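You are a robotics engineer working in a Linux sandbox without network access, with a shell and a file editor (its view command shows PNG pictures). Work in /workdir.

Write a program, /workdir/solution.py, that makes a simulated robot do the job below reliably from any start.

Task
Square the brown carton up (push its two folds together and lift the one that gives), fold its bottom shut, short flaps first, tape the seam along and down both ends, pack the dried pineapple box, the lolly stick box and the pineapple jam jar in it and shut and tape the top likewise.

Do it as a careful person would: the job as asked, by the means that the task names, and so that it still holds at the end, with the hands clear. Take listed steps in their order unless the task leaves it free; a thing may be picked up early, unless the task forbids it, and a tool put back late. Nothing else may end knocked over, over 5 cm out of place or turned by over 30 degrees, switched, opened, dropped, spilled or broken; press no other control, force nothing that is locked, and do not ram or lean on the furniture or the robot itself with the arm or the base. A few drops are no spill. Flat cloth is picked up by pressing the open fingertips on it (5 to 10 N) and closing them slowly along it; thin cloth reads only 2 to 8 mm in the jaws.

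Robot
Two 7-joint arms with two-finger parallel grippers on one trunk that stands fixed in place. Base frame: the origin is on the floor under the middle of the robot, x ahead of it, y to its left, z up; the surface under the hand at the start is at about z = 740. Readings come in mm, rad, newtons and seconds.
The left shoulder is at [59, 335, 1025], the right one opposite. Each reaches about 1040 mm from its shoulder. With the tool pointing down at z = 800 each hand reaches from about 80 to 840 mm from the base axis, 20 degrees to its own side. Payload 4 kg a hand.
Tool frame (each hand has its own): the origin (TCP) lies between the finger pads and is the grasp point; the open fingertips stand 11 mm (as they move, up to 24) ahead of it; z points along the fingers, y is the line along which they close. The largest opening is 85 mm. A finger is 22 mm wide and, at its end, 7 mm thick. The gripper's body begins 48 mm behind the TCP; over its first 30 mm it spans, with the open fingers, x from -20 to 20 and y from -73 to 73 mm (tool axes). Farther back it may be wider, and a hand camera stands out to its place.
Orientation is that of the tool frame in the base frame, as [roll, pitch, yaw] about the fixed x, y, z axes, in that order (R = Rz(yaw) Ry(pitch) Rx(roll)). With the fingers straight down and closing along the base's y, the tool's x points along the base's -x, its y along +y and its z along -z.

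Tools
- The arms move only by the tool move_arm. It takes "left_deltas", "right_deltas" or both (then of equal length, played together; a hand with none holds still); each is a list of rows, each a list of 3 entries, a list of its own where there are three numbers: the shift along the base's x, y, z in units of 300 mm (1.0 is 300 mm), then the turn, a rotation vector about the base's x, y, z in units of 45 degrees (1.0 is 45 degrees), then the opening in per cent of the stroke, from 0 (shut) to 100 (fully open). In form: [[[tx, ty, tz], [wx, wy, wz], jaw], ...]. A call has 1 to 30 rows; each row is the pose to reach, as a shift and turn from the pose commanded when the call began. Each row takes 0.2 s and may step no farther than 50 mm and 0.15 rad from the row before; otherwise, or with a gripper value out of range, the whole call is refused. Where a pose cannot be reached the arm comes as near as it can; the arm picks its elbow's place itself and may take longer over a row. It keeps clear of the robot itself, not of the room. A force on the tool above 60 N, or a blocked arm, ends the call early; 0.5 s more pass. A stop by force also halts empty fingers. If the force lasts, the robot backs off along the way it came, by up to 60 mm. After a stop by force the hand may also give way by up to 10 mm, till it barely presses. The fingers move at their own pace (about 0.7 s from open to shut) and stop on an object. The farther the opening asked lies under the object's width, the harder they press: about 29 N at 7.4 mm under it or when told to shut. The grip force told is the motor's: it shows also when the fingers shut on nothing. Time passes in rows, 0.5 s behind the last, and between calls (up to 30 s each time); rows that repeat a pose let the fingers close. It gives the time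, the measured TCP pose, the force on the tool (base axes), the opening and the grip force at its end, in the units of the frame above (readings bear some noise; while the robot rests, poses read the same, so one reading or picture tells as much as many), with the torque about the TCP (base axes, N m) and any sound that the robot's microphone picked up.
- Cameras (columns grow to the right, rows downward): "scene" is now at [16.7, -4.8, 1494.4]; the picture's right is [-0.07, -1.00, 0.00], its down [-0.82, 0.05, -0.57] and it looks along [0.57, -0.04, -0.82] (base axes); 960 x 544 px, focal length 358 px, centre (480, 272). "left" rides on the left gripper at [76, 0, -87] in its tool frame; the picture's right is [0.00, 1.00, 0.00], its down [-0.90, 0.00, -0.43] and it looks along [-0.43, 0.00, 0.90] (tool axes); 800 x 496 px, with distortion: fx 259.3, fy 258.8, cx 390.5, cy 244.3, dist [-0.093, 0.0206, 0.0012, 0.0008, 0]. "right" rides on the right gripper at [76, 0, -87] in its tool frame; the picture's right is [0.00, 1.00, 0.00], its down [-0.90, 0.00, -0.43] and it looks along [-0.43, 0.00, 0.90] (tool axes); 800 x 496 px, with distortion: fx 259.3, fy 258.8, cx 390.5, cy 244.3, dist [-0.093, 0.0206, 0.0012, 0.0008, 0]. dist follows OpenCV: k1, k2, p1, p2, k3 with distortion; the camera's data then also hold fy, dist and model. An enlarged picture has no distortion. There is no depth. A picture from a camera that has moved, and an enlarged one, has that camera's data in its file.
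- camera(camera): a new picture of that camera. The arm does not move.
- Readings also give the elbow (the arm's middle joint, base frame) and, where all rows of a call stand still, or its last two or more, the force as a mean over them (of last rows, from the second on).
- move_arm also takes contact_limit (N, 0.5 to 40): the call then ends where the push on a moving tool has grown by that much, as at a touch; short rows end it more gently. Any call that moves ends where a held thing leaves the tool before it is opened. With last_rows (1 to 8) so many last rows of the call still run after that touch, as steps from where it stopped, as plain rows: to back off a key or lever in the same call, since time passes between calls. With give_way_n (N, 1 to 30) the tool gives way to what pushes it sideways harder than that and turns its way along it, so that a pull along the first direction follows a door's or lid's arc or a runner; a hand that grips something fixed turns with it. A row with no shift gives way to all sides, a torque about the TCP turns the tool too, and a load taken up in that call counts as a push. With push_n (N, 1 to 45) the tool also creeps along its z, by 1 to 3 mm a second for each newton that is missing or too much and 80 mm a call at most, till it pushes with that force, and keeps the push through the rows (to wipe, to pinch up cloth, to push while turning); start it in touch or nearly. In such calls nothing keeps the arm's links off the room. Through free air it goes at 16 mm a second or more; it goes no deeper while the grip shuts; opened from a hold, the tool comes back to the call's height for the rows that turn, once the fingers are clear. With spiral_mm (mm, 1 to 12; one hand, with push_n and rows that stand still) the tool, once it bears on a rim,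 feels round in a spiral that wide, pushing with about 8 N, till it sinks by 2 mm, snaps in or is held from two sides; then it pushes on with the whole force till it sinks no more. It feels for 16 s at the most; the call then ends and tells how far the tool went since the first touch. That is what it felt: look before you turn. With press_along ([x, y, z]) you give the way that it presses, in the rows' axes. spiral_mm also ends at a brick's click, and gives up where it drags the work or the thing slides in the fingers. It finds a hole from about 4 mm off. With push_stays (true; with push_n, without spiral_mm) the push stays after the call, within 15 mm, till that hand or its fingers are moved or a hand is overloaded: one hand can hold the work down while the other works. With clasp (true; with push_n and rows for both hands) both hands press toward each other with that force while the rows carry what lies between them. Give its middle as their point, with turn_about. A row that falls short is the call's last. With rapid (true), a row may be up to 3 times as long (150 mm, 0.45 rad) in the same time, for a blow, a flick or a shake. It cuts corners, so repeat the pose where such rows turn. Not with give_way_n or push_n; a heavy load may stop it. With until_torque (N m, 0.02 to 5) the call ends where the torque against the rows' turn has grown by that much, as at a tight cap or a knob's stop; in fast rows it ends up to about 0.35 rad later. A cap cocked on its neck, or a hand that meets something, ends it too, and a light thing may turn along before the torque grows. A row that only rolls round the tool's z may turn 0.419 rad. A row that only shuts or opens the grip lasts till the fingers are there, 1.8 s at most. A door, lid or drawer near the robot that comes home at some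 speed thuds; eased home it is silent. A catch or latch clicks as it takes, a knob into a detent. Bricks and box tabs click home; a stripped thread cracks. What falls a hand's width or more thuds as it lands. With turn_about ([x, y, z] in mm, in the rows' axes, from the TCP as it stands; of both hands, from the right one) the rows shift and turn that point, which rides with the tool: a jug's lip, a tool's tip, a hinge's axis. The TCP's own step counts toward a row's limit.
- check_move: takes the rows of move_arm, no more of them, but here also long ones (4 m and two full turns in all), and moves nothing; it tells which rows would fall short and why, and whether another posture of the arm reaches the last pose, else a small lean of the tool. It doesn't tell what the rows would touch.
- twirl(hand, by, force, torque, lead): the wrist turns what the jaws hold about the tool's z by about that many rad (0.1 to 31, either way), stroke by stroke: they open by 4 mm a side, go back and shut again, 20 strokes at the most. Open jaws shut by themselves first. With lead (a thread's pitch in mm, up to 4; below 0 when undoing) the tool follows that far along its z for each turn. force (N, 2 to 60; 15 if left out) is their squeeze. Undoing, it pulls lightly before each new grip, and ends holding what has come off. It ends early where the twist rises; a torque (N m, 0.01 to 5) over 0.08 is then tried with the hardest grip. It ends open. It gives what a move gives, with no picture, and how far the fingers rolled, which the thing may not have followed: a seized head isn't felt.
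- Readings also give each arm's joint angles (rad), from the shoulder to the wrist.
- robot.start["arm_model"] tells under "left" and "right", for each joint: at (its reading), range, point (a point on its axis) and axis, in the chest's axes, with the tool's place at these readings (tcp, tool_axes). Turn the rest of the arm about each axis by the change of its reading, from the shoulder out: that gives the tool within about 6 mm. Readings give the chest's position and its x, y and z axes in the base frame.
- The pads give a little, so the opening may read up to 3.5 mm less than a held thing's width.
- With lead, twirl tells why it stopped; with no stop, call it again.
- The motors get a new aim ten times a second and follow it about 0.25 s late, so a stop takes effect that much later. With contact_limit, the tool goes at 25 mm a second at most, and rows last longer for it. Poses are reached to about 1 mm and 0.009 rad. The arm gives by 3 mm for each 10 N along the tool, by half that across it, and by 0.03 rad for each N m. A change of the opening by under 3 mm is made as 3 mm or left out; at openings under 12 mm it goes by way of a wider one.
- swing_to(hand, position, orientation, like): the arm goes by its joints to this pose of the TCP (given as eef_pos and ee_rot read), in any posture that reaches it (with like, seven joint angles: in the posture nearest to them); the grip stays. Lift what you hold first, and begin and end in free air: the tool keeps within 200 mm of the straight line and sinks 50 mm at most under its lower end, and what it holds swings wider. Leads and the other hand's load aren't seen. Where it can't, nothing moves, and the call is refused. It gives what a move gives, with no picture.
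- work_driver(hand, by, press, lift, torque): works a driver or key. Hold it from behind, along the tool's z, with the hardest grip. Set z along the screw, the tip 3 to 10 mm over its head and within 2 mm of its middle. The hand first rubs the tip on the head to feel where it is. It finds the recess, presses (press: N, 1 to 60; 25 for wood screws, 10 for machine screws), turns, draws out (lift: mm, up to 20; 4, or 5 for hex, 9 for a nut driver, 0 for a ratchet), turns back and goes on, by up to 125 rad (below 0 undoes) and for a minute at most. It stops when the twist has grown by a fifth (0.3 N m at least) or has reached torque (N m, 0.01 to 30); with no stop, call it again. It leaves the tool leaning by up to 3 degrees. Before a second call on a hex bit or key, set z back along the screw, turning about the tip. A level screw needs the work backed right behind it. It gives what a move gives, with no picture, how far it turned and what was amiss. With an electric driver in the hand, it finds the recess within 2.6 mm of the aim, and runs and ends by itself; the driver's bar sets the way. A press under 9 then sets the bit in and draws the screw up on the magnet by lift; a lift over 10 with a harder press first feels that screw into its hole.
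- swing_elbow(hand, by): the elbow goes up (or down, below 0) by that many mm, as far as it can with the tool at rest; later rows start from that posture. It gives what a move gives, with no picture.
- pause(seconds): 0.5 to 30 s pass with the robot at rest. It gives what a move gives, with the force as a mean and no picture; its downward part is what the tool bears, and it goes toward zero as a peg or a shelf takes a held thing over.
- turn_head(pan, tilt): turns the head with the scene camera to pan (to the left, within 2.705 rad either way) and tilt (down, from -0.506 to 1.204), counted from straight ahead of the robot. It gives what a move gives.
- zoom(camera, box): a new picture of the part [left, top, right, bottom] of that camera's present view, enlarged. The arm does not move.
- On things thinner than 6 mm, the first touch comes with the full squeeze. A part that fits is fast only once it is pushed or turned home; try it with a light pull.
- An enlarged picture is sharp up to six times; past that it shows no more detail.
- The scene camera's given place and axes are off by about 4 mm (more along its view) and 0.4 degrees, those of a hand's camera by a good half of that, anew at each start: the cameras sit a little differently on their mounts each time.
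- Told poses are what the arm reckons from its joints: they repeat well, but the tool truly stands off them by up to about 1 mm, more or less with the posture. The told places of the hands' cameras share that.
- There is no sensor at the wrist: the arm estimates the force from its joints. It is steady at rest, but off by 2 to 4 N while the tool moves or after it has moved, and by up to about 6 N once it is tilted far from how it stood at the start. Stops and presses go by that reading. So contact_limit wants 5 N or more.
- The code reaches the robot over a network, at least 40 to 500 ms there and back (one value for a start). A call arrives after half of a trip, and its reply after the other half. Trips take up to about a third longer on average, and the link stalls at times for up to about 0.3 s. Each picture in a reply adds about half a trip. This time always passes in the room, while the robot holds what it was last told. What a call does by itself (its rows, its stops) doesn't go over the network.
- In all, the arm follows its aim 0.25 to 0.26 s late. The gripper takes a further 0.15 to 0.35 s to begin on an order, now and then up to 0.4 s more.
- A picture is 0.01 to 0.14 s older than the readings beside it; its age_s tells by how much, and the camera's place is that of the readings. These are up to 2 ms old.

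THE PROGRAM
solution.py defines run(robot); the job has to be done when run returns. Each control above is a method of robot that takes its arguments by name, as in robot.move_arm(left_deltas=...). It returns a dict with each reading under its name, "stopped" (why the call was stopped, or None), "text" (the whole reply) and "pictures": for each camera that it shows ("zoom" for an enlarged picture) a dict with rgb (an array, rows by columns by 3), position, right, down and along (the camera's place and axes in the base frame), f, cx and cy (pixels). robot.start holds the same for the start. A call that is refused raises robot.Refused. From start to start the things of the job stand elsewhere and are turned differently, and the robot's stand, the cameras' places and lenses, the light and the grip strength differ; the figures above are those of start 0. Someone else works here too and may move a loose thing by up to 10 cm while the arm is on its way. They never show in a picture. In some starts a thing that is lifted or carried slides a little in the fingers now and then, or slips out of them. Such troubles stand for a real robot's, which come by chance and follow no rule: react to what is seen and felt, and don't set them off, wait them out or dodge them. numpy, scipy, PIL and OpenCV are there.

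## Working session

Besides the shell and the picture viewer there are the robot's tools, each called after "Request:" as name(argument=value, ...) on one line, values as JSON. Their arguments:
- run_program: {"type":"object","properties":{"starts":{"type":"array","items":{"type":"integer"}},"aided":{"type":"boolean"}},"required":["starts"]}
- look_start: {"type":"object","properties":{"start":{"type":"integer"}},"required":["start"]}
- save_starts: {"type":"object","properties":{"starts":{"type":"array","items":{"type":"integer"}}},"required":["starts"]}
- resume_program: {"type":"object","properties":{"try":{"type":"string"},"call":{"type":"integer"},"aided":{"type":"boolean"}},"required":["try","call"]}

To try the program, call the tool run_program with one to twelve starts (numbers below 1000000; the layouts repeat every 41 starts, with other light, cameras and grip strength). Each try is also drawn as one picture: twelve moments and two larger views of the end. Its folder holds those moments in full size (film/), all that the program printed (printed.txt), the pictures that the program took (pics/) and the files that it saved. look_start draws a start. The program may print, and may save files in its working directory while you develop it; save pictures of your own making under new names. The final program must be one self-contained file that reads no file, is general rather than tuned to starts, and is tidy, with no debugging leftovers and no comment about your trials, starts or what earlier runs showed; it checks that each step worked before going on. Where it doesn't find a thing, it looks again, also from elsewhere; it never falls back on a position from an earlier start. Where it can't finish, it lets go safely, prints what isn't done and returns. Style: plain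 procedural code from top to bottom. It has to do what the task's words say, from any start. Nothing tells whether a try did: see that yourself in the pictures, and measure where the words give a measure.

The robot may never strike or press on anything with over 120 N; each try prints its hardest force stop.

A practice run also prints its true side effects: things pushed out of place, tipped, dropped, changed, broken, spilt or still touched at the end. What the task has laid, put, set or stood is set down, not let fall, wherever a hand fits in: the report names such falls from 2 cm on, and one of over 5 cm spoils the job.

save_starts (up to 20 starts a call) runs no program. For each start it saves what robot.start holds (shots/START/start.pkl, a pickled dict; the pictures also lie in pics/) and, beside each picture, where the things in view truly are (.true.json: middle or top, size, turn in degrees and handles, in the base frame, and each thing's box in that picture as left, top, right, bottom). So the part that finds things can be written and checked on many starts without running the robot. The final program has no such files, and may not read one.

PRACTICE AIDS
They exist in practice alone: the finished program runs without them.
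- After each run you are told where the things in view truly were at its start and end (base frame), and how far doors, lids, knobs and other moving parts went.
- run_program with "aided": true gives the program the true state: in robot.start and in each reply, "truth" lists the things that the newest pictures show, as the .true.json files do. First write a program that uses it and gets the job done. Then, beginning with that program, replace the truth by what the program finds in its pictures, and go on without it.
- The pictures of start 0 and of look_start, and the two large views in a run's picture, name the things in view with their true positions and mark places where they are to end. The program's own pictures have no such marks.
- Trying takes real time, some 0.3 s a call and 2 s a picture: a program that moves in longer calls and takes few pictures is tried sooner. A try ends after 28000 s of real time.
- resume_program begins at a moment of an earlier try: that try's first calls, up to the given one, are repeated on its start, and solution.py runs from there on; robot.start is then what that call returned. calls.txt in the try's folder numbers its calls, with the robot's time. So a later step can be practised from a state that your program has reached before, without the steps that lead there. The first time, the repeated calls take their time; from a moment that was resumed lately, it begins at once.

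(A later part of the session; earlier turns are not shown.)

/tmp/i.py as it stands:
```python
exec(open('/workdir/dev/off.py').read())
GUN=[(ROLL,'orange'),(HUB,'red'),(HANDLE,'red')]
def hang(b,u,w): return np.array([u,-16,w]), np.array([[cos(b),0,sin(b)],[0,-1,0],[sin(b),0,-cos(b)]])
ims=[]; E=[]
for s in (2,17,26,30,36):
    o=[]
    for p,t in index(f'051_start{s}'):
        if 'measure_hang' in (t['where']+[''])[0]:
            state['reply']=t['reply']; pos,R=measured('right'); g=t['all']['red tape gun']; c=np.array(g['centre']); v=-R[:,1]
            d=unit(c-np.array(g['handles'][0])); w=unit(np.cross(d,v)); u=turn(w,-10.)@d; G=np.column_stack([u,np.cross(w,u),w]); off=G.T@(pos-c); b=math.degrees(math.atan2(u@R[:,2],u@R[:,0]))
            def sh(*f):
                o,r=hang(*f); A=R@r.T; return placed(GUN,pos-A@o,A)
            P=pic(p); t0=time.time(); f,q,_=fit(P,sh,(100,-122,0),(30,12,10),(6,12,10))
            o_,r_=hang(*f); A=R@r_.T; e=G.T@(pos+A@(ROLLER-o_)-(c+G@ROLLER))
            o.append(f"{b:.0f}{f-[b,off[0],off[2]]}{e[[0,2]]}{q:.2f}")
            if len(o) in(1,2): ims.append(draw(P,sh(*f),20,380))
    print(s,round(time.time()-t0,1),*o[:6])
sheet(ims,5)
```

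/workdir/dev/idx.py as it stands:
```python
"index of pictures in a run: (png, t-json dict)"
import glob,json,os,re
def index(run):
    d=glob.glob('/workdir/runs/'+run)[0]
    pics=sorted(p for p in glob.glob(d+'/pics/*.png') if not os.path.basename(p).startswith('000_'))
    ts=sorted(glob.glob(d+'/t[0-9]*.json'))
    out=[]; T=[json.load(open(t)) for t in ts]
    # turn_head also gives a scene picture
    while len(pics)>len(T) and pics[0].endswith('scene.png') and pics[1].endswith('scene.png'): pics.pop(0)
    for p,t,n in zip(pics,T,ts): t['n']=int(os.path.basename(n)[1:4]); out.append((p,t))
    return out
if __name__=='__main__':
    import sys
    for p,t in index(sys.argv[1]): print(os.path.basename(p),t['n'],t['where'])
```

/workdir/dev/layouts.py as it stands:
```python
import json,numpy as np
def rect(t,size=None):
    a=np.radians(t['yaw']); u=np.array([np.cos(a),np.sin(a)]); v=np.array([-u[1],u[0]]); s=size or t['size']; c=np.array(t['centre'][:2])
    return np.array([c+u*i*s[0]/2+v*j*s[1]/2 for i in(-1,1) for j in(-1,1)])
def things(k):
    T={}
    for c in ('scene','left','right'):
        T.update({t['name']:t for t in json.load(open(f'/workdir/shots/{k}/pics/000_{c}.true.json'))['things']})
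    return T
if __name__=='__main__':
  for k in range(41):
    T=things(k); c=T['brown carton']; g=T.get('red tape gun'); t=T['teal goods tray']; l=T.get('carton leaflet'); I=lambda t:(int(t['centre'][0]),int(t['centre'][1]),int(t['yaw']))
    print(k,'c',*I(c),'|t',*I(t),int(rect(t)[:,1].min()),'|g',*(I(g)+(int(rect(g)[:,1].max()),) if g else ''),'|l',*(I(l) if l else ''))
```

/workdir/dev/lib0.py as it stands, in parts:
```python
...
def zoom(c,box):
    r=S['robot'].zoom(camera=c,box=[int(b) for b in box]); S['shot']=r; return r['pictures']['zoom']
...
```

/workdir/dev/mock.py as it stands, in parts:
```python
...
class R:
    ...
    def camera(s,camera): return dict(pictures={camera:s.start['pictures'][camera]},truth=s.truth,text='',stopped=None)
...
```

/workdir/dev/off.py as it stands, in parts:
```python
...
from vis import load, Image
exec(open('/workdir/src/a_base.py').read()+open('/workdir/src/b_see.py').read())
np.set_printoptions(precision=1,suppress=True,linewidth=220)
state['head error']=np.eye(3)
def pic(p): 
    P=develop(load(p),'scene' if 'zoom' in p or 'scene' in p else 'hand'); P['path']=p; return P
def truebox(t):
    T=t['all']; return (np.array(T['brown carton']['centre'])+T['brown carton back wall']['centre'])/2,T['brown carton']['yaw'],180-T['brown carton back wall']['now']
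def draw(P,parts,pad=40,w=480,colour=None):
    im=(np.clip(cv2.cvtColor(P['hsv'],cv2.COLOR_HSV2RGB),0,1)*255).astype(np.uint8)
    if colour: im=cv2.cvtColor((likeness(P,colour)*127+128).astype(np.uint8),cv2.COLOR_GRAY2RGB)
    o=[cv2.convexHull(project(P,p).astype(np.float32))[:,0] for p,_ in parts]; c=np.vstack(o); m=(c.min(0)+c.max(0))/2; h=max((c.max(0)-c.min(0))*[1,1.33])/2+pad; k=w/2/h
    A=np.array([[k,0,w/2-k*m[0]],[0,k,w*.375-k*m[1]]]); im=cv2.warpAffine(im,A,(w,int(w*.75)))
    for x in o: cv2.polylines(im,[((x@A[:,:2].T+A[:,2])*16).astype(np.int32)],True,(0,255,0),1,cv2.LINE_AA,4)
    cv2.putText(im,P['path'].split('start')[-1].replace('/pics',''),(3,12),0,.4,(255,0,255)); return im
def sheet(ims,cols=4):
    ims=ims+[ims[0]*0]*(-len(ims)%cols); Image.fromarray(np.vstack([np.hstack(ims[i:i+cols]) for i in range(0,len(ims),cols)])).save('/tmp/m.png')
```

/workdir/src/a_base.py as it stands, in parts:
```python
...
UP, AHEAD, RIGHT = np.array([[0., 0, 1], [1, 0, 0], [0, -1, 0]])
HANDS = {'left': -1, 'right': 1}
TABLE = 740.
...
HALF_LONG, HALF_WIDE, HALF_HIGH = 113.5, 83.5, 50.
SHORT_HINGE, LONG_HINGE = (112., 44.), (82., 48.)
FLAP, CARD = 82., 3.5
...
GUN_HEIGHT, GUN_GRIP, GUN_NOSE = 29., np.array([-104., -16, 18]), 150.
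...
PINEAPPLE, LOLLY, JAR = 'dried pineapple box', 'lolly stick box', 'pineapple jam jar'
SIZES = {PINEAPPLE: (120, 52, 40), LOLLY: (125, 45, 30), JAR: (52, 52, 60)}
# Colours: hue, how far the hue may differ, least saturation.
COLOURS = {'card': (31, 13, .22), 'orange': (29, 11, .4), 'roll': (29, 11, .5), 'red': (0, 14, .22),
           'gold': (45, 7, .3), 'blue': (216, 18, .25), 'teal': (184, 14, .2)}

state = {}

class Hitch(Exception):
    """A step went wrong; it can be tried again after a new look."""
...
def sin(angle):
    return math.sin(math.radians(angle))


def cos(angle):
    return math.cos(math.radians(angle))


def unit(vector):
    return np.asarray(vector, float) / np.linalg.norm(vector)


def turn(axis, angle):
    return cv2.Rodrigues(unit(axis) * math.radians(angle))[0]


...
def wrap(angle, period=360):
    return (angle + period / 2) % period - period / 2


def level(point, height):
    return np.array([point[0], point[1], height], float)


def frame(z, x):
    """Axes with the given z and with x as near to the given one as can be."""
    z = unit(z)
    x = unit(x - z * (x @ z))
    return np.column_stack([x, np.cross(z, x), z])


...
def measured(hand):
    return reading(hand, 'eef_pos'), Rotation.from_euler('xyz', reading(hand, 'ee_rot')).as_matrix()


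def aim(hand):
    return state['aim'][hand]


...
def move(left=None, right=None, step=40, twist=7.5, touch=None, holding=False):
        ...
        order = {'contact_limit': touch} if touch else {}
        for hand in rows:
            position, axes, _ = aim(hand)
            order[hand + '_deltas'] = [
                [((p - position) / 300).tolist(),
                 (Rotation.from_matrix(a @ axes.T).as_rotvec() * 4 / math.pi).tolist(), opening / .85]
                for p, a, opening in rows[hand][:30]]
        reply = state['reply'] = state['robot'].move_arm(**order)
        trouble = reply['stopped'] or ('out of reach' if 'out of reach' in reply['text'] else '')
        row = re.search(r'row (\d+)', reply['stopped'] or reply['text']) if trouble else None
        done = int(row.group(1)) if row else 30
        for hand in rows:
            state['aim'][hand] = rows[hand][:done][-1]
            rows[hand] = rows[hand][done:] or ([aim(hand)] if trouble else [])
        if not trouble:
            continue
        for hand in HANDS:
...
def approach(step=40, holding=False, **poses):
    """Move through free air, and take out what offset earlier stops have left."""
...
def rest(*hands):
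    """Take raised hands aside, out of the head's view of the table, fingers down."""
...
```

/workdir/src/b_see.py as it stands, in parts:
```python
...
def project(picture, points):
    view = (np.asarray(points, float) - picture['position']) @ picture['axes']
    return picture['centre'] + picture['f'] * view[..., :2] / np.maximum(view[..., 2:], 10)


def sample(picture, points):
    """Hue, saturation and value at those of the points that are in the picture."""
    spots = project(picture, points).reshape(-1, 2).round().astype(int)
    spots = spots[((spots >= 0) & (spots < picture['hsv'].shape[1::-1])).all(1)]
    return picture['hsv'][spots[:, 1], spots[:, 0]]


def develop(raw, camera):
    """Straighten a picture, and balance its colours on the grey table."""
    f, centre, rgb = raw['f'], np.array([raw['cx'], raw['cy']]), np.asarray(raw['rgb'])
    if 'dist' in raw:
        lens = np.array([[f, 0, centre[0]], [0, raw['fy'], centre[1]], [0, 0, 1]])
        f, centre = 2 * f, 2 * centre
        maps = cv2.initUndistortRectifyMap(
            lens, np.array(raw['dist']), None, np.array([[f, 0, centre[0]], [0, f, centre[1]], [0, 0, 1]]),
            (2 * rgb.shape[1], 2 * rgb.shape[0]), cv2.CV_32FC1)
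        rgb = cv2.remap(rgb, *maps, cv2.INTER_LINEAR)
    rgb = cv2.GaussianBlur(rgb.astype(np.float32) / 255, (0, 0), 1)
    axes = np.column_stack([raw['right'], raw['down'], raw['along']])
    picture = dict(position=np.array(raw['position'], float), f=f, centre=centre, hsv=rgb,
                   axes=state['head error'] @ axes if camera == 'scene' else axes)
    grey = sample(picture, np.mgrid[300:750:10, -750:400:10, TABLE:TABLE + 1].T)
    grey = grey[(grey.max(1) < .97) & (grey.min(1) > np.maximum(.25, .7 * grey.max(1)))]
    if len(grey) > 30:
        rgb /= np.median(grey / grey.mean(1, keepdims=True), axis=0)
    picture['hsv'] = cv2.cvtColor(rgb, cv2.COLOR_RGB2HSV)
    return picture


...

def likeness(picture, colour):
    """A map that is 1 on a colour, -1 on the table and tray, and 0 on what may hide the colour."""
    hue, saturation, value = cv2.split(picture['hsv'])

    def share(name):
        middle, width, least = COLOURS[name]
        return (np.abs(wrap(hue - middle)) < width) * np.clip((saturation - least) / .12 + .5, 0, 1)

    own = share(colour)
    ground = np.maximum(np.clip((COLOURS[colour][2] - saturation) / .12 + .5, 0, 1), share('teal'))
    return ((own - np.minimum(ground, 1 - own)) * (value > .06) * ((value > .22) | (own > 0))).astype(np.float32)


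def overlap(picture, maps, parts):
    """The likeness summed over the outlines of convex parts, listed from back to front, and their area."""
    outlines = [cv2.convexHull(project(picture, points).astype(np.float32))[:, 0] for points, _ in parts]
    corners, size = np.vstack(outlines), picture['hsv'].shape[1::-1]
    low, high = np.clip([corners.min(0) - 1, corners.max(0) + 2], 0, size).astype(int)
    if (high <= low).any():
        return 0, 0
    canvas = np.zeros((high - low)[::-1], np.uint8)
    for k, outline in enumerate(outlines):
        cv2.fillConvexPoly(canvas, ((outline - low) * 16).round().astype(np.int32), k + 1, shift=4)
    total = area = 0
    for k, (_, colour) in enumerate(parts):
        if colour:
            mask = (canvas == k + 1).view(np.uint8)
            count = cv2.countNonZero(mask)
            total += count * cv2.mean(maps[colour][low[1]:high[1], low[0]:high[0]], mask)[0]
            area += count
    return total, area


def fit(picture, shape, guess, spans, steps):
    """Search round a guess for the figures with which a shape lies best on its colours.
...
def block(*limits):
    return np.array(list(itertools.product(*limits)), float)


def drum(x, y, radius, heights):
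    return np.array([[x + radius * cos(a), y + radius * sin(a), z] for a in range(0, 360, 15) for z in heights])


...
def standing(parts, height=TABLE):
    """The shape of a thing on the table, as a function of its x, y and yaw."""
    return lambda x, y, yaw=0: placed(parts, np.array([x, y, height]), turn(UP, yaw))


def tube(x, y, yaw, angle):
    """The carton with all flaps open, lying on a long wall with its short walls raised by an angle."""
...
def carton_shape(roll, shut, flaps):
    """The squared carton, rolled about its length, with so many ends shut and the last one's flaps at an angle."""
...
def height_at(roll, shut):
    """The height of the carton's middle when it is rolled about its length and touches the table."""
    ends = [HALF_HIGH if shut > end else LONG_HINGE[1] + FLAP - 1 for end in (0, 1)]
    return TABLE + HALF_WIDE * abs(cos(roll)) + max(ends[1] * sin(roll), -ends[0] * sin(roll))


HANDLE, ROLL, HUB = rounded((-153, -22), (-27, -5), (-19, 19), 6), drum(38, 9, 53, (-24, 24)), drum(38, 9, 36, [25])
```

View /tmp/m.png

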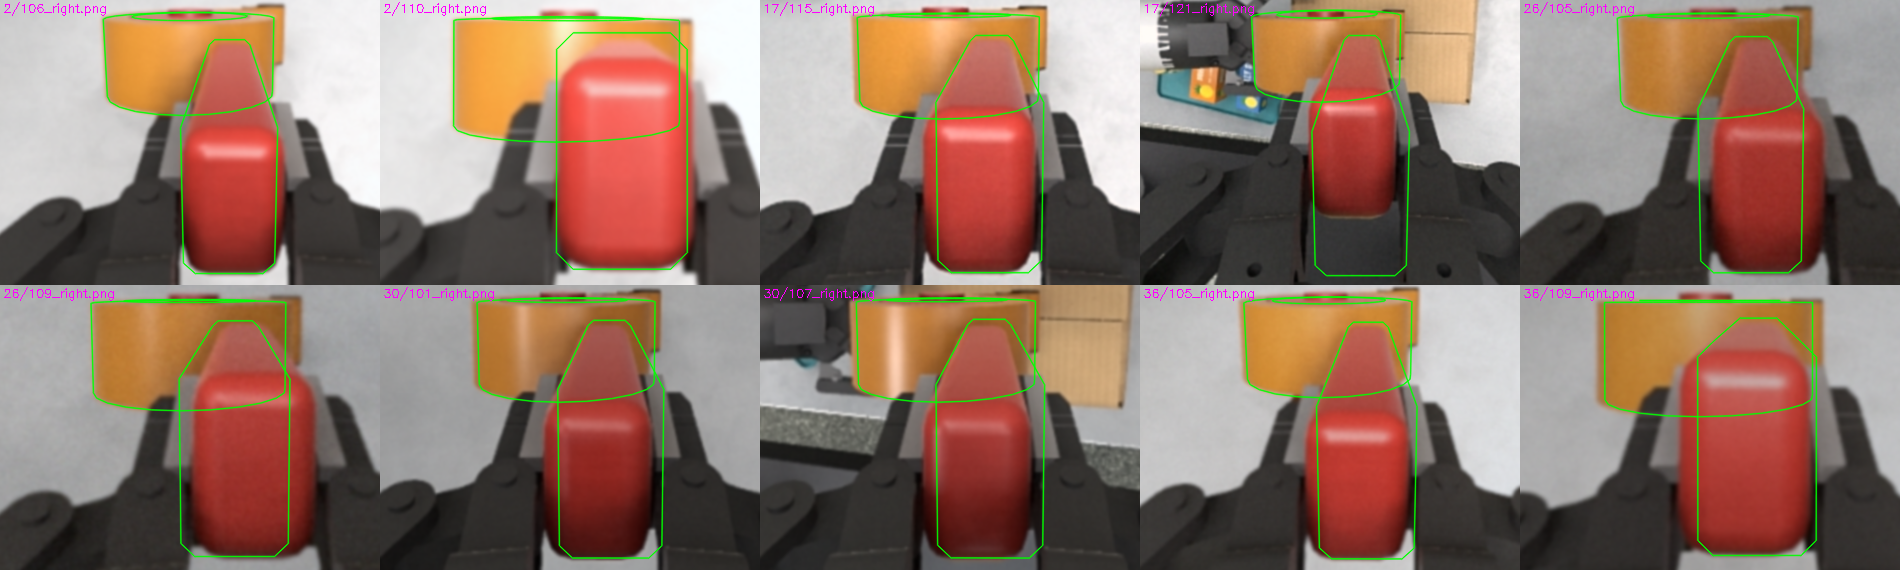

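```bash
cd /workdir && python3 - <<'EOF'
s=open('src/b_see.py').read()
a=s.index("    axes = np.column_stack([raw['right']"); b=s.index("    grey = sample(")
s=s[:a]+"""    axes = np.column_stack([raw['right'], raw['down'], raw['along']])
    shift, rotation = state['mounts'][camera]
    picture = dict(position=raw['position'] + axes @ shift, axes=rotation @ axes, f=f, centre=centre, hsv=rgb)
"""+s[b:]
a=s.index("def likeness"); b=s.index("def overlap")
s=s[:a]+'''def likeness(picture, colour):
    """A map that is 1 on a colour, -1 on the table and the tray, and -0.4 on what may hide the colour."""
    hue, saturation, value = cv2.split(picture['hsv'])

    def share(name):
        middle, width, least = COLOURS[name]
        return (np.abs(wrap(hue - middle)) < width) * (value > .06) * np.clip((saturation - least) / .12 + .5, 0, 1)

    ground = np.maximum((saturation < .25) * (value > .22), share('teal'))
    other = -.4 - .6 * ground
    return (other + share(colour) * (1 - other)).astype(np.float32)


'''+s[b:]
s+='''

def calibrate_hand(hand, picture):
    """Find how the hand's camera sits on its mount, from the outlines of the open fingertips."""
    position, axes = measured(hand)
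    brightness = np.sqrt(cv2.GaussianBlur(picture['hsv'][..., 2], (0, 0), 1))
    shifts = np.mgrid[-8:8.1:.5, -8:8.1:.5, -8:8.1:1].reshape(3, -1).T
    contrast = 0
    for side in (-1, 1):
        corners = position + np.array([[9.8, 48, 9.5], [9.8, 42.5, 9.5], [-12, 42.5, 9.5], [-12, 42.5, -2]]) * [1, side, 1] @ axes.T
        for start, end in zip(corners, corners[1:]):
            across = unit(project(picture, end) - project(picture, start))[::-1] * [-2 * side, 2 * side]
            spots = project(picture, np.linspace(start, end, 10)[1:-1] - (shifts @ picture['axes'].T)[:, None])
            outer, inner = (cv2.remap(brightness, (spots + k * across).astype(np.float32), None, cv2.INTER_LINEAR)
                            for k in (1, -1))
            contrast += np.sqrt(np.maximum(outer - inner, 0)).mean(1)
    shift = shifts[contrast.argmax()]
    state['mounts'][hand] = state['mounts'][hand][0] + shift, np.eye(3)
    picture['position'] += picture['axes'] @ shift
'''
s=s.replace("drum(38, 9, 53, (-24, 24))","drum(38, 9, 53.5, (-24, 24.5))")
open('src/b_see.py','w').write(s)
s=open('dev/off.py').read()
s=s.replace("state['head error']=np.eye(3)","def nomount(): state['mounts']={c:(np.zeros(3),np.eye(3)) for c in('scene','left','right')}\nnomount()")
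s=s.replace("'scene' if 'zoom' in p or 'scene' in p else 'hand'","'scene' if 'zoom' in p or 'scene' in p else p.split('_')[-1][:-4]")
s+='''
def cal(I):
    nomount(); o=[]
    for p,t in I:
        if 'calibrate' in (t['where']+[''])[0] and 'zoom' not in p:
            h=p.split('_')[-1][:-4]; state['reply']=t['reply']; P=pic(p); calibrate_hand(h,P); c,y,a=truebox(t)
            f,q,_=fit(P,lambda x,y,w:tube(x,y,w,2),[c[0],c[1],y],(0,0,0),(8,8,4)); o.append(f-[c[0],c[1],y])
    return o
'''
open('dev/off.py','w').write(s)
EOF
sed -i "s/    o=\[\]/    o=[]; print(*cal(index(f'051_start{s}')))/" /tmp/i.py; python3 /tmp/i.py
```

```text
[ 2.6 -2.3  0.7] [ 1.1 -1.2  0.4]
2 0.2 105[ 0.2 -0.7 -0.6][ 1.  -0.5]0.91 115[ 0.1 -0.  -0.8][0.  0.5]0.79 115[-1.3  3.4  0.7][-3.6  5. ]0.76 110[ 0.6  0.6 -2.2][-0.4 -0.5]0.87 111[ 0.   2.  -2.2][-2.2  2. ]0.86 104[ 0.2 -1.2 -0.5][ 1.2 -0.4]0.92
[ 0.8 -1.5  0.4] [ 0.9 -0.3  0.3]
17 0.2 108[ 0.5  0.6 -2.4][-0.6  0.3]0.91 108[ 0.   3.  -0.8][-3.2  0.6]0.85 108[ 0.5  0.5 -1.8][-0.4 -0.4]0.90 108[ 0.6  1.9 -2.8][-1.7 -0.2]0.88 109[ 0.2 -1.  -0.7][ 1.3 -0.4]0.90 109[ 1.   2.9 -3.8][-2.7 -0.6]0.88
[3.3 0.5 0.6] [2.2 0.7 0.3]
26 0.2 107[-0.1  0.1 -1. ][-0.3  1.3]0.91 111[-0.1  1.6 -2. ][-1.4  2.4]0.88 111[ 0.   3.2 -2.2][-3.2  2. ]0.82 105[ 0.4 -1.  -1.4][ 0.9 -0.7]0.92 113[ 0.2 -0.5 -2.3][0.4 1.2]0.85 114[-0.2  4.1 -2.9][-4.3  3.8]0.75
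[ 3.  -1.   0.4] [-1.9 -1.4  0. ]
30 0.2 108[ 1.3  0.9 -1.8][-0.9 -4.2]0.89 109[ 0.9  2.1 -2.3][-2.2 -1.8]0.84 108[ 1.9  2.1 -2.9][-1.7 -5.8]0.89 109[ 1.9  3.1 -3.9][-3.2 -4.8]0.85
[ 3.1 -1.4 -0.4] [-0.2 -1.  -0.5]
36 0.2 105[ 0.6  0.1 -0.9][-0.1 -1.9]0.91 115[ 0.4 -1.3 -0.5][ 1.4 -1.3]0.86 114[-0.1  2.  -0.7][-1.7  1.1]0.77 104[ 1.   0.  -1.8][-0.3 -3.1]0.91 114[ 0.5 -0.9 -1.2][ 1.  -1.3]0.85 114[ 0.5  3.2 -3.1][-3.  1.]0.78
```

```bash
cd /workdir && cat > /tmp/j.py <<'EOF'
exec(open('/workdir/dev/off.py').read())
from layouts import things
COLOURS['orange']=(29,11,.52)
G={PINEAPPLE:[(block((-60,60),(-26,26),(0,40)),'orange')],LOLLY:[(block((-62.5,62.5),(-22.5,22.5),(0,30)),'blue')],JAR:[(drum(0,0,24,(49,60)),'gold')]}
ims=[]
for s in (2,17,26,30,36):
    I=index(f'051_start{s}'); cal(I); o=[]; names=[PINEAPPLE]*2+[LOLLY]*2+[JAR]*2
    for p,t in I:
        w=(t['where']+[''])[0]
        if 'find_good' in w or ('look_from' in w and 'left' in p):
            n=names.pop(0); g=t['all'][n]; c=[*g['centre'][:2],g['yaw']][:2 if n==JAR else 3]; P=pic(p); sh=standing(G[n],744); t0=time.time()
            f,q,_=fit(P,sh,np.add(c,[38,-28,45][:len(c)]),(120,120,90)[:len(c)],(20,20,30)[:len(c)]); e=f-c; e[2:]=wrap(e[2:],180); o.append(f"{p[-7]}{e}{q:.2f}")
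            if s in(2,26): ims.append(draw(P,sh(*f),25,320))
    print(s,*o)
sheet(ims,6); nomount(); R={}
for k in range(0,44):
    T=things(k); P=pic(f'/workdir/shots/{k}/pics/000_scene.png')
    for n,sh,sp,st in [(n,standing(G[n],744),(240,240,90),(20,20,30)) for n in G]+[('teal goods tray',standing([(block((-88,88),(-128,128),(0,11)),'teal')]),(200,200,90),(40,40,30))]:
        g=T[n]; m=2 if n==JAR else 3; f,q,_=fit(P,sh,(490,200,0)[:m],sp[:m],st[:m]); e=f-[*g['centre'][:2],g['yaw']][:m]; e[2:]=wrap(e[2:],180); R.setdefault(n,[]).append(q)
        if abs(e).max()>16: print(k,n,e,round(q,2))
for n in R: print(n,np.percentile(R[n],[0,5,50,100])*100)
EOF
time python3 /tmp/j.py
```

```text
2 o[-3.2 -8.1  1.3]0.54 e[ 0.4 -1.6  0.2]0.56 o[-4.4 -8.4  0.8]0.60 e[ 0.4 -1.3 -0.1]0.60 o[-6.2 -8.4]0.50 e[ 1.7 -2.3]0.43
17 o[6.5 4.7 0.5]0.53 e[ 0.1 -0.9 -0.3]0.58 o[ 6.6  4.4 -0.2]0.41 e[ 0.5 -0.1 -0.3]0.49 o[4.7 4.9]0.52 e[3.3 1. ]0.45
26 o[-4.5 -4.8  0.7]0.50 e[-0.3  0.2  1.9]0.20 o[-5.6 -3.9  0.6]0.61 e[-0.4  1.1  0.6]0.56 o[-8.4 -5.6]0.59 e[-91. -43.]-0.39
30 o[-2.5 -6.9 -0.2]0.52 e[-0.6 -0.5  0.4]0.35 o[-3.2 -6.4 -0.7]0.56 e[-0.7  0.5 -0.7]0.54 o[-5.3 -7.7]0.59 e[0.3 0.1]0.34
36 o[ 3.6  7.  -0.2]0.52 e[ 0.2 -0.1  0.6]0.26 o[ 3.5  7.5 -0.3]0.44 e[1.1 0.4 0.1]0.53 o[0.6 6.8]0.51 e[ 7.4 -0.7]0.60
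24 dried pineapple box [16.1  7.9  0.9] 0.33
33 dried pineapple box [11.8 20.4  2.6] 0.51
33 lolly stick box [10.9 17.6  0.6] 0.6
33 pineapple jam jar [ 6.7 19.6] 0.49
dried pineapple box [ 6.3 26.  47.3 66.9]
lolly stick box [26.2 54.1 61.9 70.3]
pineapple jam jar [31.6 35.9 49.6 67.5]
teal goods tray [17.3 20.8 25.5 33.4]
real	0m30.371s
user	0m30.441s
sys	0m0.320s
```

View /tmp/m.png

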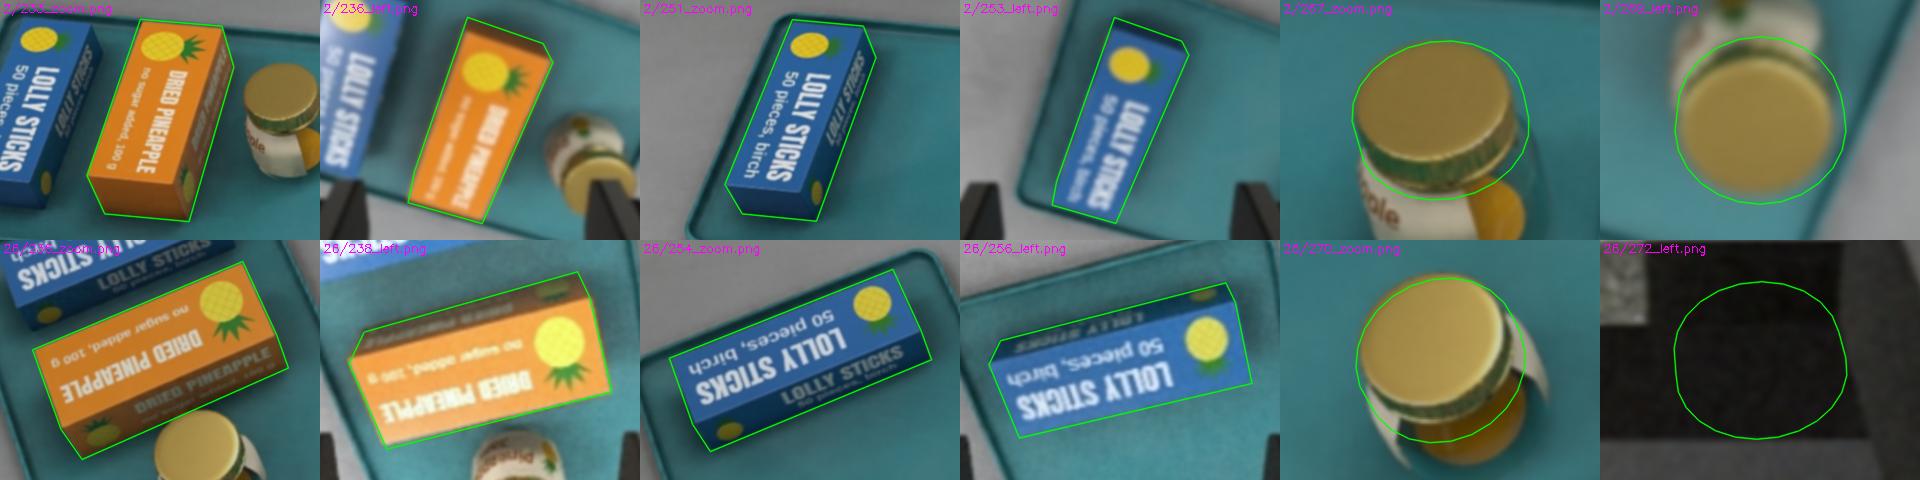

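```bash
cd /workdir && cat > /tmp/k.py <<'EOF'
exec(open('/workdir/dev/off.py').read())
R={}
for s in (2,17,26,30,35,36):
    for p,t in index(f'051_start{s}'):
        w=(t['where']+[''])[0]; T=t['all']
        if 'find_carton' in w and t['carton']['roll']:
            c,y,a=truebox(t); k=t['carton']; P=pic(p); y=-90+wrap(y+90,180)
            if abs(y+90)>20: continue
            fl=T['brown carton front top flap' if k['shut']==2 else 'brown carton front bottom flap']['now']
            f,q,_=fit(P,carton_shape(k['roll'],k['shut'],fl),(c[0],c[1],y),[0]*3,(10,10,4)); A=turn(UP,f[2]); c=level(f,height_at(k['roll'],k['shut']))
            up=HALF_WIDE if k['roll']==180 else 129 if (k['shut']==0 or (k['shut']==1 and k['roll']==270)) else 50
            def S(x,y,z): return np.median(sample(P,c+np.array(list(itertools.product(x,y,z)))@A.T),0)
            X=np.arange(-80,81,5.); ref=S(X,[-83],np.arange(755,825,5)-c[2])[2]
            if fl<70 and k['shut']: v=[S(X,[sd*(82-45*sin(52))],[48+45*cos(52)])[2]/ref for sd in(-1,1)]
            else: v=[S(X,[sd*35],[up])[2]/ref for sd in(-1,1)]
            if up==129: v+=[S(X,[sd*(82-45*sin(52))],[48+45*cos(52)])[2]/ref for sd in(-1,1)]
            else: v+=[min(S(x+np.arange(-8,9,4),sd*np.arange(6,18,3),[up])[1] for sd in(-1,1))-S(X,[-50,-40,40,50],[up])[1] for x in(-90,-55,-18,18,55,90)]
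            R.setdefault((k['roll'],k['shut'],round(fl/10),tuple(np.array(v[2:])>.07) if up==50 and fl>70 else ''),[]).append(v)
np.set_printoptions(precision=2)
for k,v in R.items(): print(k[:3],len(v),np.min(v,0),np.max(v,0))
EOF
python3 /tmp/k.py
```

```text
(90, 0, 0) 12 [0.8  0.87 0.95 0.83] [0.93 0.99 1.49 0.97]
(90, 1, 5) 5 [ 1.7   1.68 -0.06 -0.06 -0.06 -0.06 -0.06 -0.06] [ 2.35  2.42 -0.01 -0.01 -0.   -0.01 -0.01 -0.01]
(90, 1, 9) 5 [ 1.81  1.74 -0.01 -0.01  0.17  0.19  0.21  0.24] [ 2.6   2.54 -0.   -0.    0.28  0.29  0.29  0.28]
(90, 1, 9) 5 [ 1.82  1.94  0.17  0.17  0.18  0.19 -0.01 -0.02] [ 2.64  2.76  0.28  0.28  0.28  0.28 -0.01 -0.  ]
(90, 1, 9) 5 [1.81 1.88 0.17 0.15 0.16 0.17 0.2  0.23] [2.59 2.75 0.28 0.27 0.28 0.28 0.28 0.28]
(180, 1, 9) 10 [1.98 1.96 0.   0.01 0.01 0.01 0.01 0.01] [4.68 4.67 0.01 0.01 0.02 0.02 0.02 0.02]
(270, 1, 9) 38 [0.46 0.9  1.17 0.92] [0.72 1.19 2.67 1.14]
(270, 2, 5) 4 [ 2.33  2.16 -0.01 -0.02 -0.02 -0.02 -0.02 -0.02] [ 2.61  2.74 -0.01 -0.01 -0.01 -0.02 -0.01 -0.01]
(270, 2, 9) 4 [ 2.35  2.27 -0.01 -0.01  0.12  0.14  0.17  0.21] [ 2.75  2.71 -0.   -0.    0.24  0.24  0.26  0.27]
(270, 2, 9) 4 [ 2.53  2.49  0.13  0.12  0.14  0.16 -0.01 -0.01] [ 2.96  3.04  0.24  0.24  0.24  0.25 -0.01 -0.01]
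```

```bash
cd /workdir && cp -r src src_ctx5 && cat > src/b_see.py <<'EOF'


# ---------------------------------------------------------------- pictures

def project(picture, points):
    view = (np.asarray(points, float) - picture['position']) @ picture['axes']
    return picture['centre'] + picture['f'] * view[..., :2] / np.maximum(view[..., 2:], 10)


def sample(picture, points):
    """The pixels at those of the points that are in the picture."""
    spots = project(picture, points).reshape(-1, 2).round().astype(int)
    spots = spots[((spots >= 0) & (spots < picture['pixels'].shape[1::-1])).all(1)]
    return picture['pixels'][spots[:, 1], spots[:, 0]]


def develop(raw, camera):
    """Straighten a picture, balance its colours on the grey table, and turn them to hue, saturation and value."""
    f, centre, rgb = raw['f'], np.array([raw['cx'], raw['cy']]), np.asarray(raw['rgb'])
    if 'dist' in raw:
        lens = np.array([[f, 0, centre[0]], [0, raw['fy'], centre[1]], [0, 0, 1]])
        f, centre = 2 * f, 2 * centre
        straight = np.array([[f, 0, centre[0]], [0, f, centre[1]], [0, 0, 1]])
        size = 2 * rgb.shape[1], 2 * rgb.shape[0]
        maps = cv2.initUndistortRectifyMap(lens, np.array(raw['dist'], float), None, straight, size, cv2.CV_32FC1)
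        rgb = cv2.remap(rgb, *maps, cv2.INTER_LINEAR)
    rgb = cv2.GaussianBlur(rgb.astype(np.float32) / 255, (0, 0), 1)
    axes = np.column_stack([raw['right'], raw['down'], raw['along']])
    shift, rotation = state['mounts'][camera]
    picture = dict(position=raw['position'] + axes @ shift, axes=rotation @ axes, f=f, centre=centre, pixels=rgb)
    grey = sample(picture, np.mgrid[300:750:10, -750:400:10, TABLE:TABLE + 1].T)
    grey = grey[(grey.max(1) < .97) & (grey.min(1) > np.maximum(.25, .7 * grey.max(1)))]
    if len(grey) > 30:
        rgb /= np.median(grey / grey.mean(1, keepdims=True), axis=0)
    picture['pixels'] = cv2.cvtColor(rgb, cv2.COLOR_RGB2HSV)
    return picture


def photo(camera):
    return develop(state['robot'].camera(camera=camera)['pictures'][camera], camera)


def zoom_on(spot, reach):
    """An enlarged picture from the head of what lies within `reach` to the left and right of a spot."""
    view = state['view']
    size = np.array(view['pixels'].shape[1::-1])
    distance = (spot - view['position']) @ view['axes'][:, 2]
    half = size * min(view['f'] * reach / distance / size[0], .5)
    middle = np.clip(project(view, spot), half, size - half)
    box = np.r_[middle - half, middle + half].round().astype(int).tolist()
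    return develop(state['robot'].zoom(camera='scene', box=box)['pictures']['zoom'], 'scene')


def photo_from_above(hand, spot, height):
    """Bring a hand's camera to a height over a spot, and take a picture."""
    pose = level(spot - AHEAD * 45, height - 87), frame(-UP, AHEAD), 85
    approach(**{hand: [(level(pose[0], max(pose[0][2], aim(hand)[0][2])),) + pose[1:], pose]})
    return photo(hand)


def likeness(picture, colour):
    """A map that is 1 on a colour, -1 on the table and the tray, and -0.4 on what may hide the colour."""
    hue, saturation, value = cv2.split(picture['pixels'])

    def share(name):
        middle, width, least = COLOURS[name]
        return (np.abs(wrap(hue - middle)) < width) * (value > .06) * np.clip((saturation - least) / .12 + .5, 0, 1)

    other = -.4 - .6 * np.maximum((saturation < .25) * (value > .22), share('teal'))
    return (other + share(colour) * (1 - other)).astype(np.float32)


def overlap(picture, maps, parts):
    """The likeness summed within the outlines of convex parts, listed from back to front, and their area."""
    outlines = [cv2.convexHull(project(picture, points).astype(np.float32))[:, 0] for points, _ in parts]
    corners, size = np.vstack(outlines), picture['pixels'].shape[1::-1]
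    low, high = np.clip([corners.min(0) - 1, corners.max(0) + 2], 0, size).astype(int)
    if (high <= low).any():
        return 0, 0
    canvas = np.zeros((high - low)[::-1], np.uint8)
    for k, outline in enumerate(outlines):
        cv2.fillConvexPoly(canvas, ((outline - low) * 16).round().astype(np.int32), k + 1, shift=4)
    total = area = 0
    for k, (_, colour) in enumerate(parts):
        if colour:
            mask = (canvas == k + 1).view(np.uint8)
            count = cv2.countNonZero(mask)
            total += count * cv2.mean(maps[colour][low[1]:high[1], low[0]:high[0]], mask)[0]
            area += count
    return total, area


def fit(picture, shape, guess, spans, steps):
    """Search round a guess for the figures with which a shape lies best on its colours.

    Gives the figures and the mean likeness within the shape, or -1 if much of it is out of view.
    """
    maps = {colour: likeness(picture, colour) for _, colour in shape(*guess) if colour}

    def misfit(figures):
        return -overlap(picture, maps, shape(*figures))[0]

    ranges = [middle + step * np.arange(-(span // step), span // step + 1)
              for middle, span, step in zip(guess, spans, steps)]
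    best = np.array(min(itertools.product(*ranges), key=misfit), float)
    for scale in (.6, -.25, .1):
        simplex = best + np.vstack([np.zeros(len(best)), np.diag(steps) * scale])
        best = minimize(misfit, best, method='Nelder-Mead',
                        options=dict(initial_simplex=simplex, xatol=.1, fatol=np.inf)).x
    total, area = overlap(picture, maps, shape(*best))
    points = np.vstack([points for points, _ in shape(*best)])
    return best, total / area if area and len(sample(picture, points)) > .6 * len(points) else -1


# ---------------------------------------------------------------- the shapes of things

def block(*limits):
    return np.array(list(itertools.product(*limits)), float)


def drum(x, y, radius, heights):
    return np.array([[x + radius * cos(a), y + radius * sin(a), z] for a in range(0, 360, 15) for z in heights])


def bevelled(x, y, z):
    return np.vstack([block(*([x, y, z] + np.outer(1 - .7 * row, [3.6, -3.6]))) for row in np.eye(3)])


def placed(parts, position, axes):
    return [(position + points @ axes.T, colour) for points, colour in parts]


def standing(parts, height=TABLE):
    """The shape of a thing on the table, as a function of its x, y and yaw."""
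    return lambda x, y, yaw=0: placed(parts, np.array([x, y, height]), turn(UP, yaw))


def tube(x, y, yaw, angle=2):
    """The carton with all flaps open, lying on a long wall with its short walls raised by an angle."""
    rise, out = 160 * np.array([cos(angle), sin(angle)]), CARD * np.array([-sin(angle), cos(angle)])
    left, right = np.array([[-108 - rise[0] / 2, CARD], [108 - rise[0] / 2, CARD]])
    long = [left - [0, CARD], right - [0, CARD], left + rise + [0, CARD], right + rise + [0, CARD]]
    short = [left + out, left + rise + out, right - out, right + rise - out]
    points = [[a, side * end, z] for walls, end in ((long, 128), (short, 124)) for a, z in walls for side in (-1, 1)]
    return standing([(np.array(points), 'card')])(x, y, yaw)


def height_at(roll, shut):
    """The height of the carton's middle when it is rolled about its length and touches the table."""
    ends = [HALF_HIGH if shut > end else LONG_HINGE[1] + FLAP - 1 for end in (0, 1)]
    return TABLE + HALF_WIDE * abs(cos(roll)) + max(ends[1] * sin(roll), -ends[0] * sin(roll))


def carton_shape(roll, shut, flaps):
    """The squared carton, rolled about its length, with so many ends shut and the last one's flaps at an angle."""
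    points = []
    for end, side in enumerate((-1, 1)):
        angle = 0 if shut <= end else flaps if shut == end + 1 else 90
        across, along = LONG_HINGE[0] - 80 * sin(angle), LONG_HINGE[1] + 80 * cos(angle)
        points += [block((-108, 108), (-83, 83), [side * 49]), block((-108, 108), (-across, across), [side * along]),
                   block((-113, 113), (-78, 78), [side * (45 if angle else 124)])]
    return standing([(np.vstack(points) @ turn(AHEAD, -90 - roll).T, 'card')], height_at(roll, shut))


def good_shape(name, floor=TABLE + 4):
    length, width, height = SIZES[name]
    if name == JAR:
        return standing([(drum(0, 0, 21.5, [height]), 'gold')], floor)
    points = block((-length / 2, length / 2), (-width / 2, width / 2), (0, height))
    return standing([(points, 'orange' if name == PINEAPPLE else 'blue')], floor)


def hang_of(angle, u, w):
    """Where the right hand's TCP is on the gun, and the hand's axes in the gun's, when it hangs at an angle."""
    return np.array([u, GUN_GRIP[1], w]), frame([sin(angle), 0, -cos(angle)], np.array([cos(angle), 0, sin(angle)]))


HANDLE, ROLL, HUB = bevelled((-153, -22), (-27, -5), (-19, 19)), drum(38, 9, 53.5, (-24, 24.5)), drum(38, 9, 36, [25])
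LYING_GUN = standing([(HANDLE, 'red'), (ROLL, None), (HUB, 'red')], TABLE + GUN_HEIGHT)
HELD_GUN = [(ROLL, 'orange'), (HUB, 'red'), (HANDLE, 'red')]
TRAY = standing([(block((-88, 88), (-128, 128), (0, 11)), 'teal')])


# ---------------------------------------------------------------- finding things

def seek(name, shape, steps, least, reach, hand):
    """Find a thing where it was last, else anywhere on the table, else from a hand above the table.

    Gives its figures: x, y and, with more steps, its yaw and opening angle. `least` is the likeness it needs.
    """
    count = len(steps)
    guess = state['seen'].get(name)
    for view in ('last', 'head', hand):
        if view == 'last' and guess is None or view == 'right' and 'gun' in state or view == 'left' and 'good' in state:
            continue
        if view != 'last':
            middle = np.array([480, 130 * -HANDS.get(view, 1), 0])
            picture = photo('scene') if view == 'head' else photo_from_above(view, middle * [1, 2, 1], 1190)
            guess, quality = fit(picture, shape, [480, -150, -90, 45][:count], (240, 640, 180, 45), steps)
            if view != 'head':
                rest(view)
        if view in ('last', 'head'):
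            picture = zoom_on(level(guess, TABLE + 60), reach)
            guess, quality = fit(picture, shape, guess, np.multiply(steps, (2, 2, 1, 1)[:count]), steps)
        if quality > least:
            state['seen'][name], state['picture'] = guess, picture
            return guess
    raise Hitch(f'the {name} is not to be found')


def find_tray_edge():
    _, y, yaw = seek('tray', TRAY, (40, 40, 30), 0, 420, 'left')
    return y - 90 * abs(sin(yaw)) - 130 * abs(cos(yaw))


def spot_gun():
    figures = seek('tape gun', LYING_GUN, (25, 25, 20), .6, 400, 'right')
    return level(figures, TABLE + GUN_HEIGHT), wrap(figures[2])


def spot_good(name):
    figures = seek(name, good_shape(name), (20, 20) if name == JAR else (25, 25, 30), .1, 300, 'left')
    return level(figures, TABLE + 4 + SIZES[name][2] / 2), 90 if name == JAR else -45 + wrap(figures[2] + 45, 180)


def look_closer(hand, shape, centre, yaw, steps, least):
    """Refit a thing below a hand, which also tells whether it has been moved; None if it doesn't show well."""
    figures, quality = fit(photo(hand), shape, [*centre[:2], yaw][:len(steps)], (120, 120, 40), steps)
    return (level(figures, centre[2]), [*figures, yaw][2]) if quality > least else None


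def measure_hang():
    """See how the gun hangs in the right hand, and give the angle."""
    position, axes = measured('right')

    def shape(*figures):
        offset, rotation = hang_of(*figures)
        return placed(HELD_GUN, position - axes @ rotation.T @ offset, axes @ rotation.T)

    figures, quality = fit(photo('right'), shape, (85, -122, 0), (48, 24, 10), (6, 12, 10))
    if quality < .45:
        raise Hitch('the gun does not hang in the fingers')
    state['gun'] = hang_of(*figures)
    return figures[0]


def carton_model():
    """The carton's shape as it should be by now, and the steps of the search for it."""
    carton = state['carton']
    if carton['roll'] == 0:
        return tube, (40, 40, 20, 20)
    return carton_shape(carton['roll'], carton['shut'], carton['flaps']), (30, 30, 15)


def find_carton():
    """Look at the carton, and note its middle, its yaw and, while it lies open, the angle of its walls."""
    carton = state['carton']
    figures = seek('carton', *carton_model(), .6, 450, 'left')
    figures[2] = wrap(figures[2] + 45) - 45
    if carton['roll'] == 0 and not -180 < figures[2] < 0:
        figures[2:] = wrap(figures[2] + 180), 180 - figures[3]
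    figures[2] = wrap(figures[2] + 45, 180) - 45 if carton['roll'] else figures[2]
    carton.update(centre=level(figures, height_at(carton['roll'], carton['shut'])), yaw=figures[2],
                  angle=[*figures, 90][3])
    return carton


def expect_carton(centre, yaw, **changes):
    state['carton'].update(changes)
    state['seen']['carton'] = np.array([centre[0], centre[1], yaw, 85][:len(carton_model()[1])])


def check_unmoved():
    """With the hands on their way to the carton, make sure that it still is where it was seen."""
    shape, steps = carton_model()
    before = state['seen']['carton']
    figures, quality = fit(zoom_on(level(before, TABLE + 60), 450), lambda x, y, yaw: shape(x, y, yaw, *before[3:]),
                           before[:3], (90, 90, 15), (30, 30, 15))
    if quality > .5 and np.linalg.norm((figures - before[:3]) * [1, 1, 1.5]) > 11:
        raise Hitch('the carton has been moved')


def tint(picture, along, across, heights):
    """The median hue, saturation and value of a patch of the carton, given in its axes from its middle."""
    carton = state['carton']
    pixels = sample(picture, carton['centre'] + block(along, across, heights) @ turn(UP, carton['yaw']).T)
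    return np.median(pixels, axis=0) if len(pixels) else np.zeros(3)


def lit(across, height):
    """Whether a strip along the top of the carton last seen is bright, as card is that faces up."""
    along = range(-80, 81, 5)
    wall = tint(state['picture'], along, [-HALF_WIDE], np.arange(755, 825, 5) - state['carton']['centre'][2])
    return tint(state['picture'], along, [across], [height])[2] > 1.4 * wall[2]


def taped(picture, along, heights):
    """Whether a patch of the carton is more saturated on both sides of the seam's line than farther out."""
    card = tint(picture, along, (-52, -46, -40, 40, 46, 52), heights)[1]
    return all(tint(picture, along, side * np.arange(6, 18, 3), heights)[1] > card + .06 for side in (-1, 1))


def seam_taped(pictures, spots, height=HALF_HIGH):
    return all(any(taped(picture, spot + np.arange(-8, 9, 4), [height]) for picture in pictures) for spot in spots)


def calibrate_hand(hand, picture):
    """Find how a hand's camera sits on its mount, from the outlines of the open fingertips."""
    position, axes = measured(hand)
    brightness = np.sqrt(cv2.GaussianBlur(picture['pixels'][..., 2], (0, 0), 1))
    shifts = np.mgrid[-8:8.1:.5, -8:8.1:.5, -8:8.1:1].reshape(3, -1).T
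    outline = np.array([[9.8, 48, 9.5], [9.8, 42.5, 9.5], [-12, 42.5, 9.5], [-12, 42.5, -2]])
    contrast = 0
    for side in (-1, 1):
        corners = position + outline * [1, side, 1] @ axes.T
        for start, end in zip(corners, corners[1:]):
            across = unit(project(picture, end) - project(picture, start))[::-1] * [-2 * side, 2 * side]
            spots = project(picture, np.linspace(start, end, 10)[1:-1] - (shifts @ picture['axes'].T)[:, None])
            outer, inner = (cv2.remap(brightness, (spots + k * across).astype(np.float32), None, cv2.INTER_LINEAR)
                            for k in (1, -1))
            contrast += np.sqrt(np.maximum(outer - inner, 0)).mean(1)
    shift = shifts[contrast.argmax()]
    state['mounts'][hand] = state['mounts'][hand][0] + shift, np.eye(3)
    picture['position'] += picture['axes'] @ shift


def calibrate():
    """Set the hands' cameras right by their fingertips, and the head's by what they see of the flat carton."""
    guess = state['seen']['carton'][:3]
    approach(**{hand: (level(guess, TABLE + 215) + RIGHT * side * 125, frame(-UP, AHEAD), 85)
                for hand, side in HANDS.items()})
    pictures = [photo(hand) for hand in HANDS]
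    for hand, picture in zip(HANDS, pictures):
        calibrate_hand(hand, picture)
    pictures.append(zoom_on(level(guess, TABLE), 450))
    left, right, head = (level(fit(picture, tube, guess, (0, 0, 0), (20, 20, 8))[0], TABLE) for picture in pictures)
    if np.linalg.norm(left - right) > 10 or np.linalg.norm(head - level(guess, TABLE)) > 8:
        raise Hitch('the cameras disagree about the flat carton')
    told, true = (unit(spot - pictures[2]['position']) for spot in (head, (left + right) / 2))
    state['mounts']['scene'] = np.zeros(3), cv2.Rodrigues(np.cross(told, true))[0] @ state['mounts']['scene'][1]
    state['seen']['carton'][:2] = (left + right)[:2] / 2
EOF
python3 - <<'EOF'
s=open('/workdir/src/a_base.py').read()
a=s.index("COLOURS = "); b=s.index("state = {}")
s=s[:a]+"""COLOURS = {'card': (31, 13, .22), 'orange': (29, 11, .48), 'red': (0, 14, .22),
           'gold': (45, 7, .25), 'blue': (216, 18, .25), 'teal': (184, 14, .2)}

"""+s[b:]
s=s.replace("""        trouble = reply['stopped'] or""","""        state['rips'] += len(re.findall(r'\\brip\\b', reply['text']))
        trouble = reply['stopped'] or""")
open('/workdir/src/a_base.py','w').write(s)
EOF
grep -n "rip" runs/051_start2/log.txt | head -2 | cut -c1-400
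```

```text
100:90 t278 move_ press_on:584 C[ 434. -215.  869.] y-88 t90 p88 bb90 fb90 lb90 rb90 |r [425 -212 1198] F[1 0 -1] o22.1/32 q[-0.9 -0.3 -0.8 1.6 -0.4 1.3 0.1] heard: rip stopped in row 13 (right hand): the force on the tool changed by as much as was asked; the commanded pose now lies on the row's line, as far along as the tool got
102:92 t285 move_ tape_half:608 C[ 434.5 -215.   869. ] y-88 t90 p88 bb90 fb90 lb90 rb90 |r [430 -332 1198] F[0 2 4] o22.1/32 q[-0.9 -0.2 -0.5 1.6 -0.4 1.3 0.4] heard: rip, rip, rip
```

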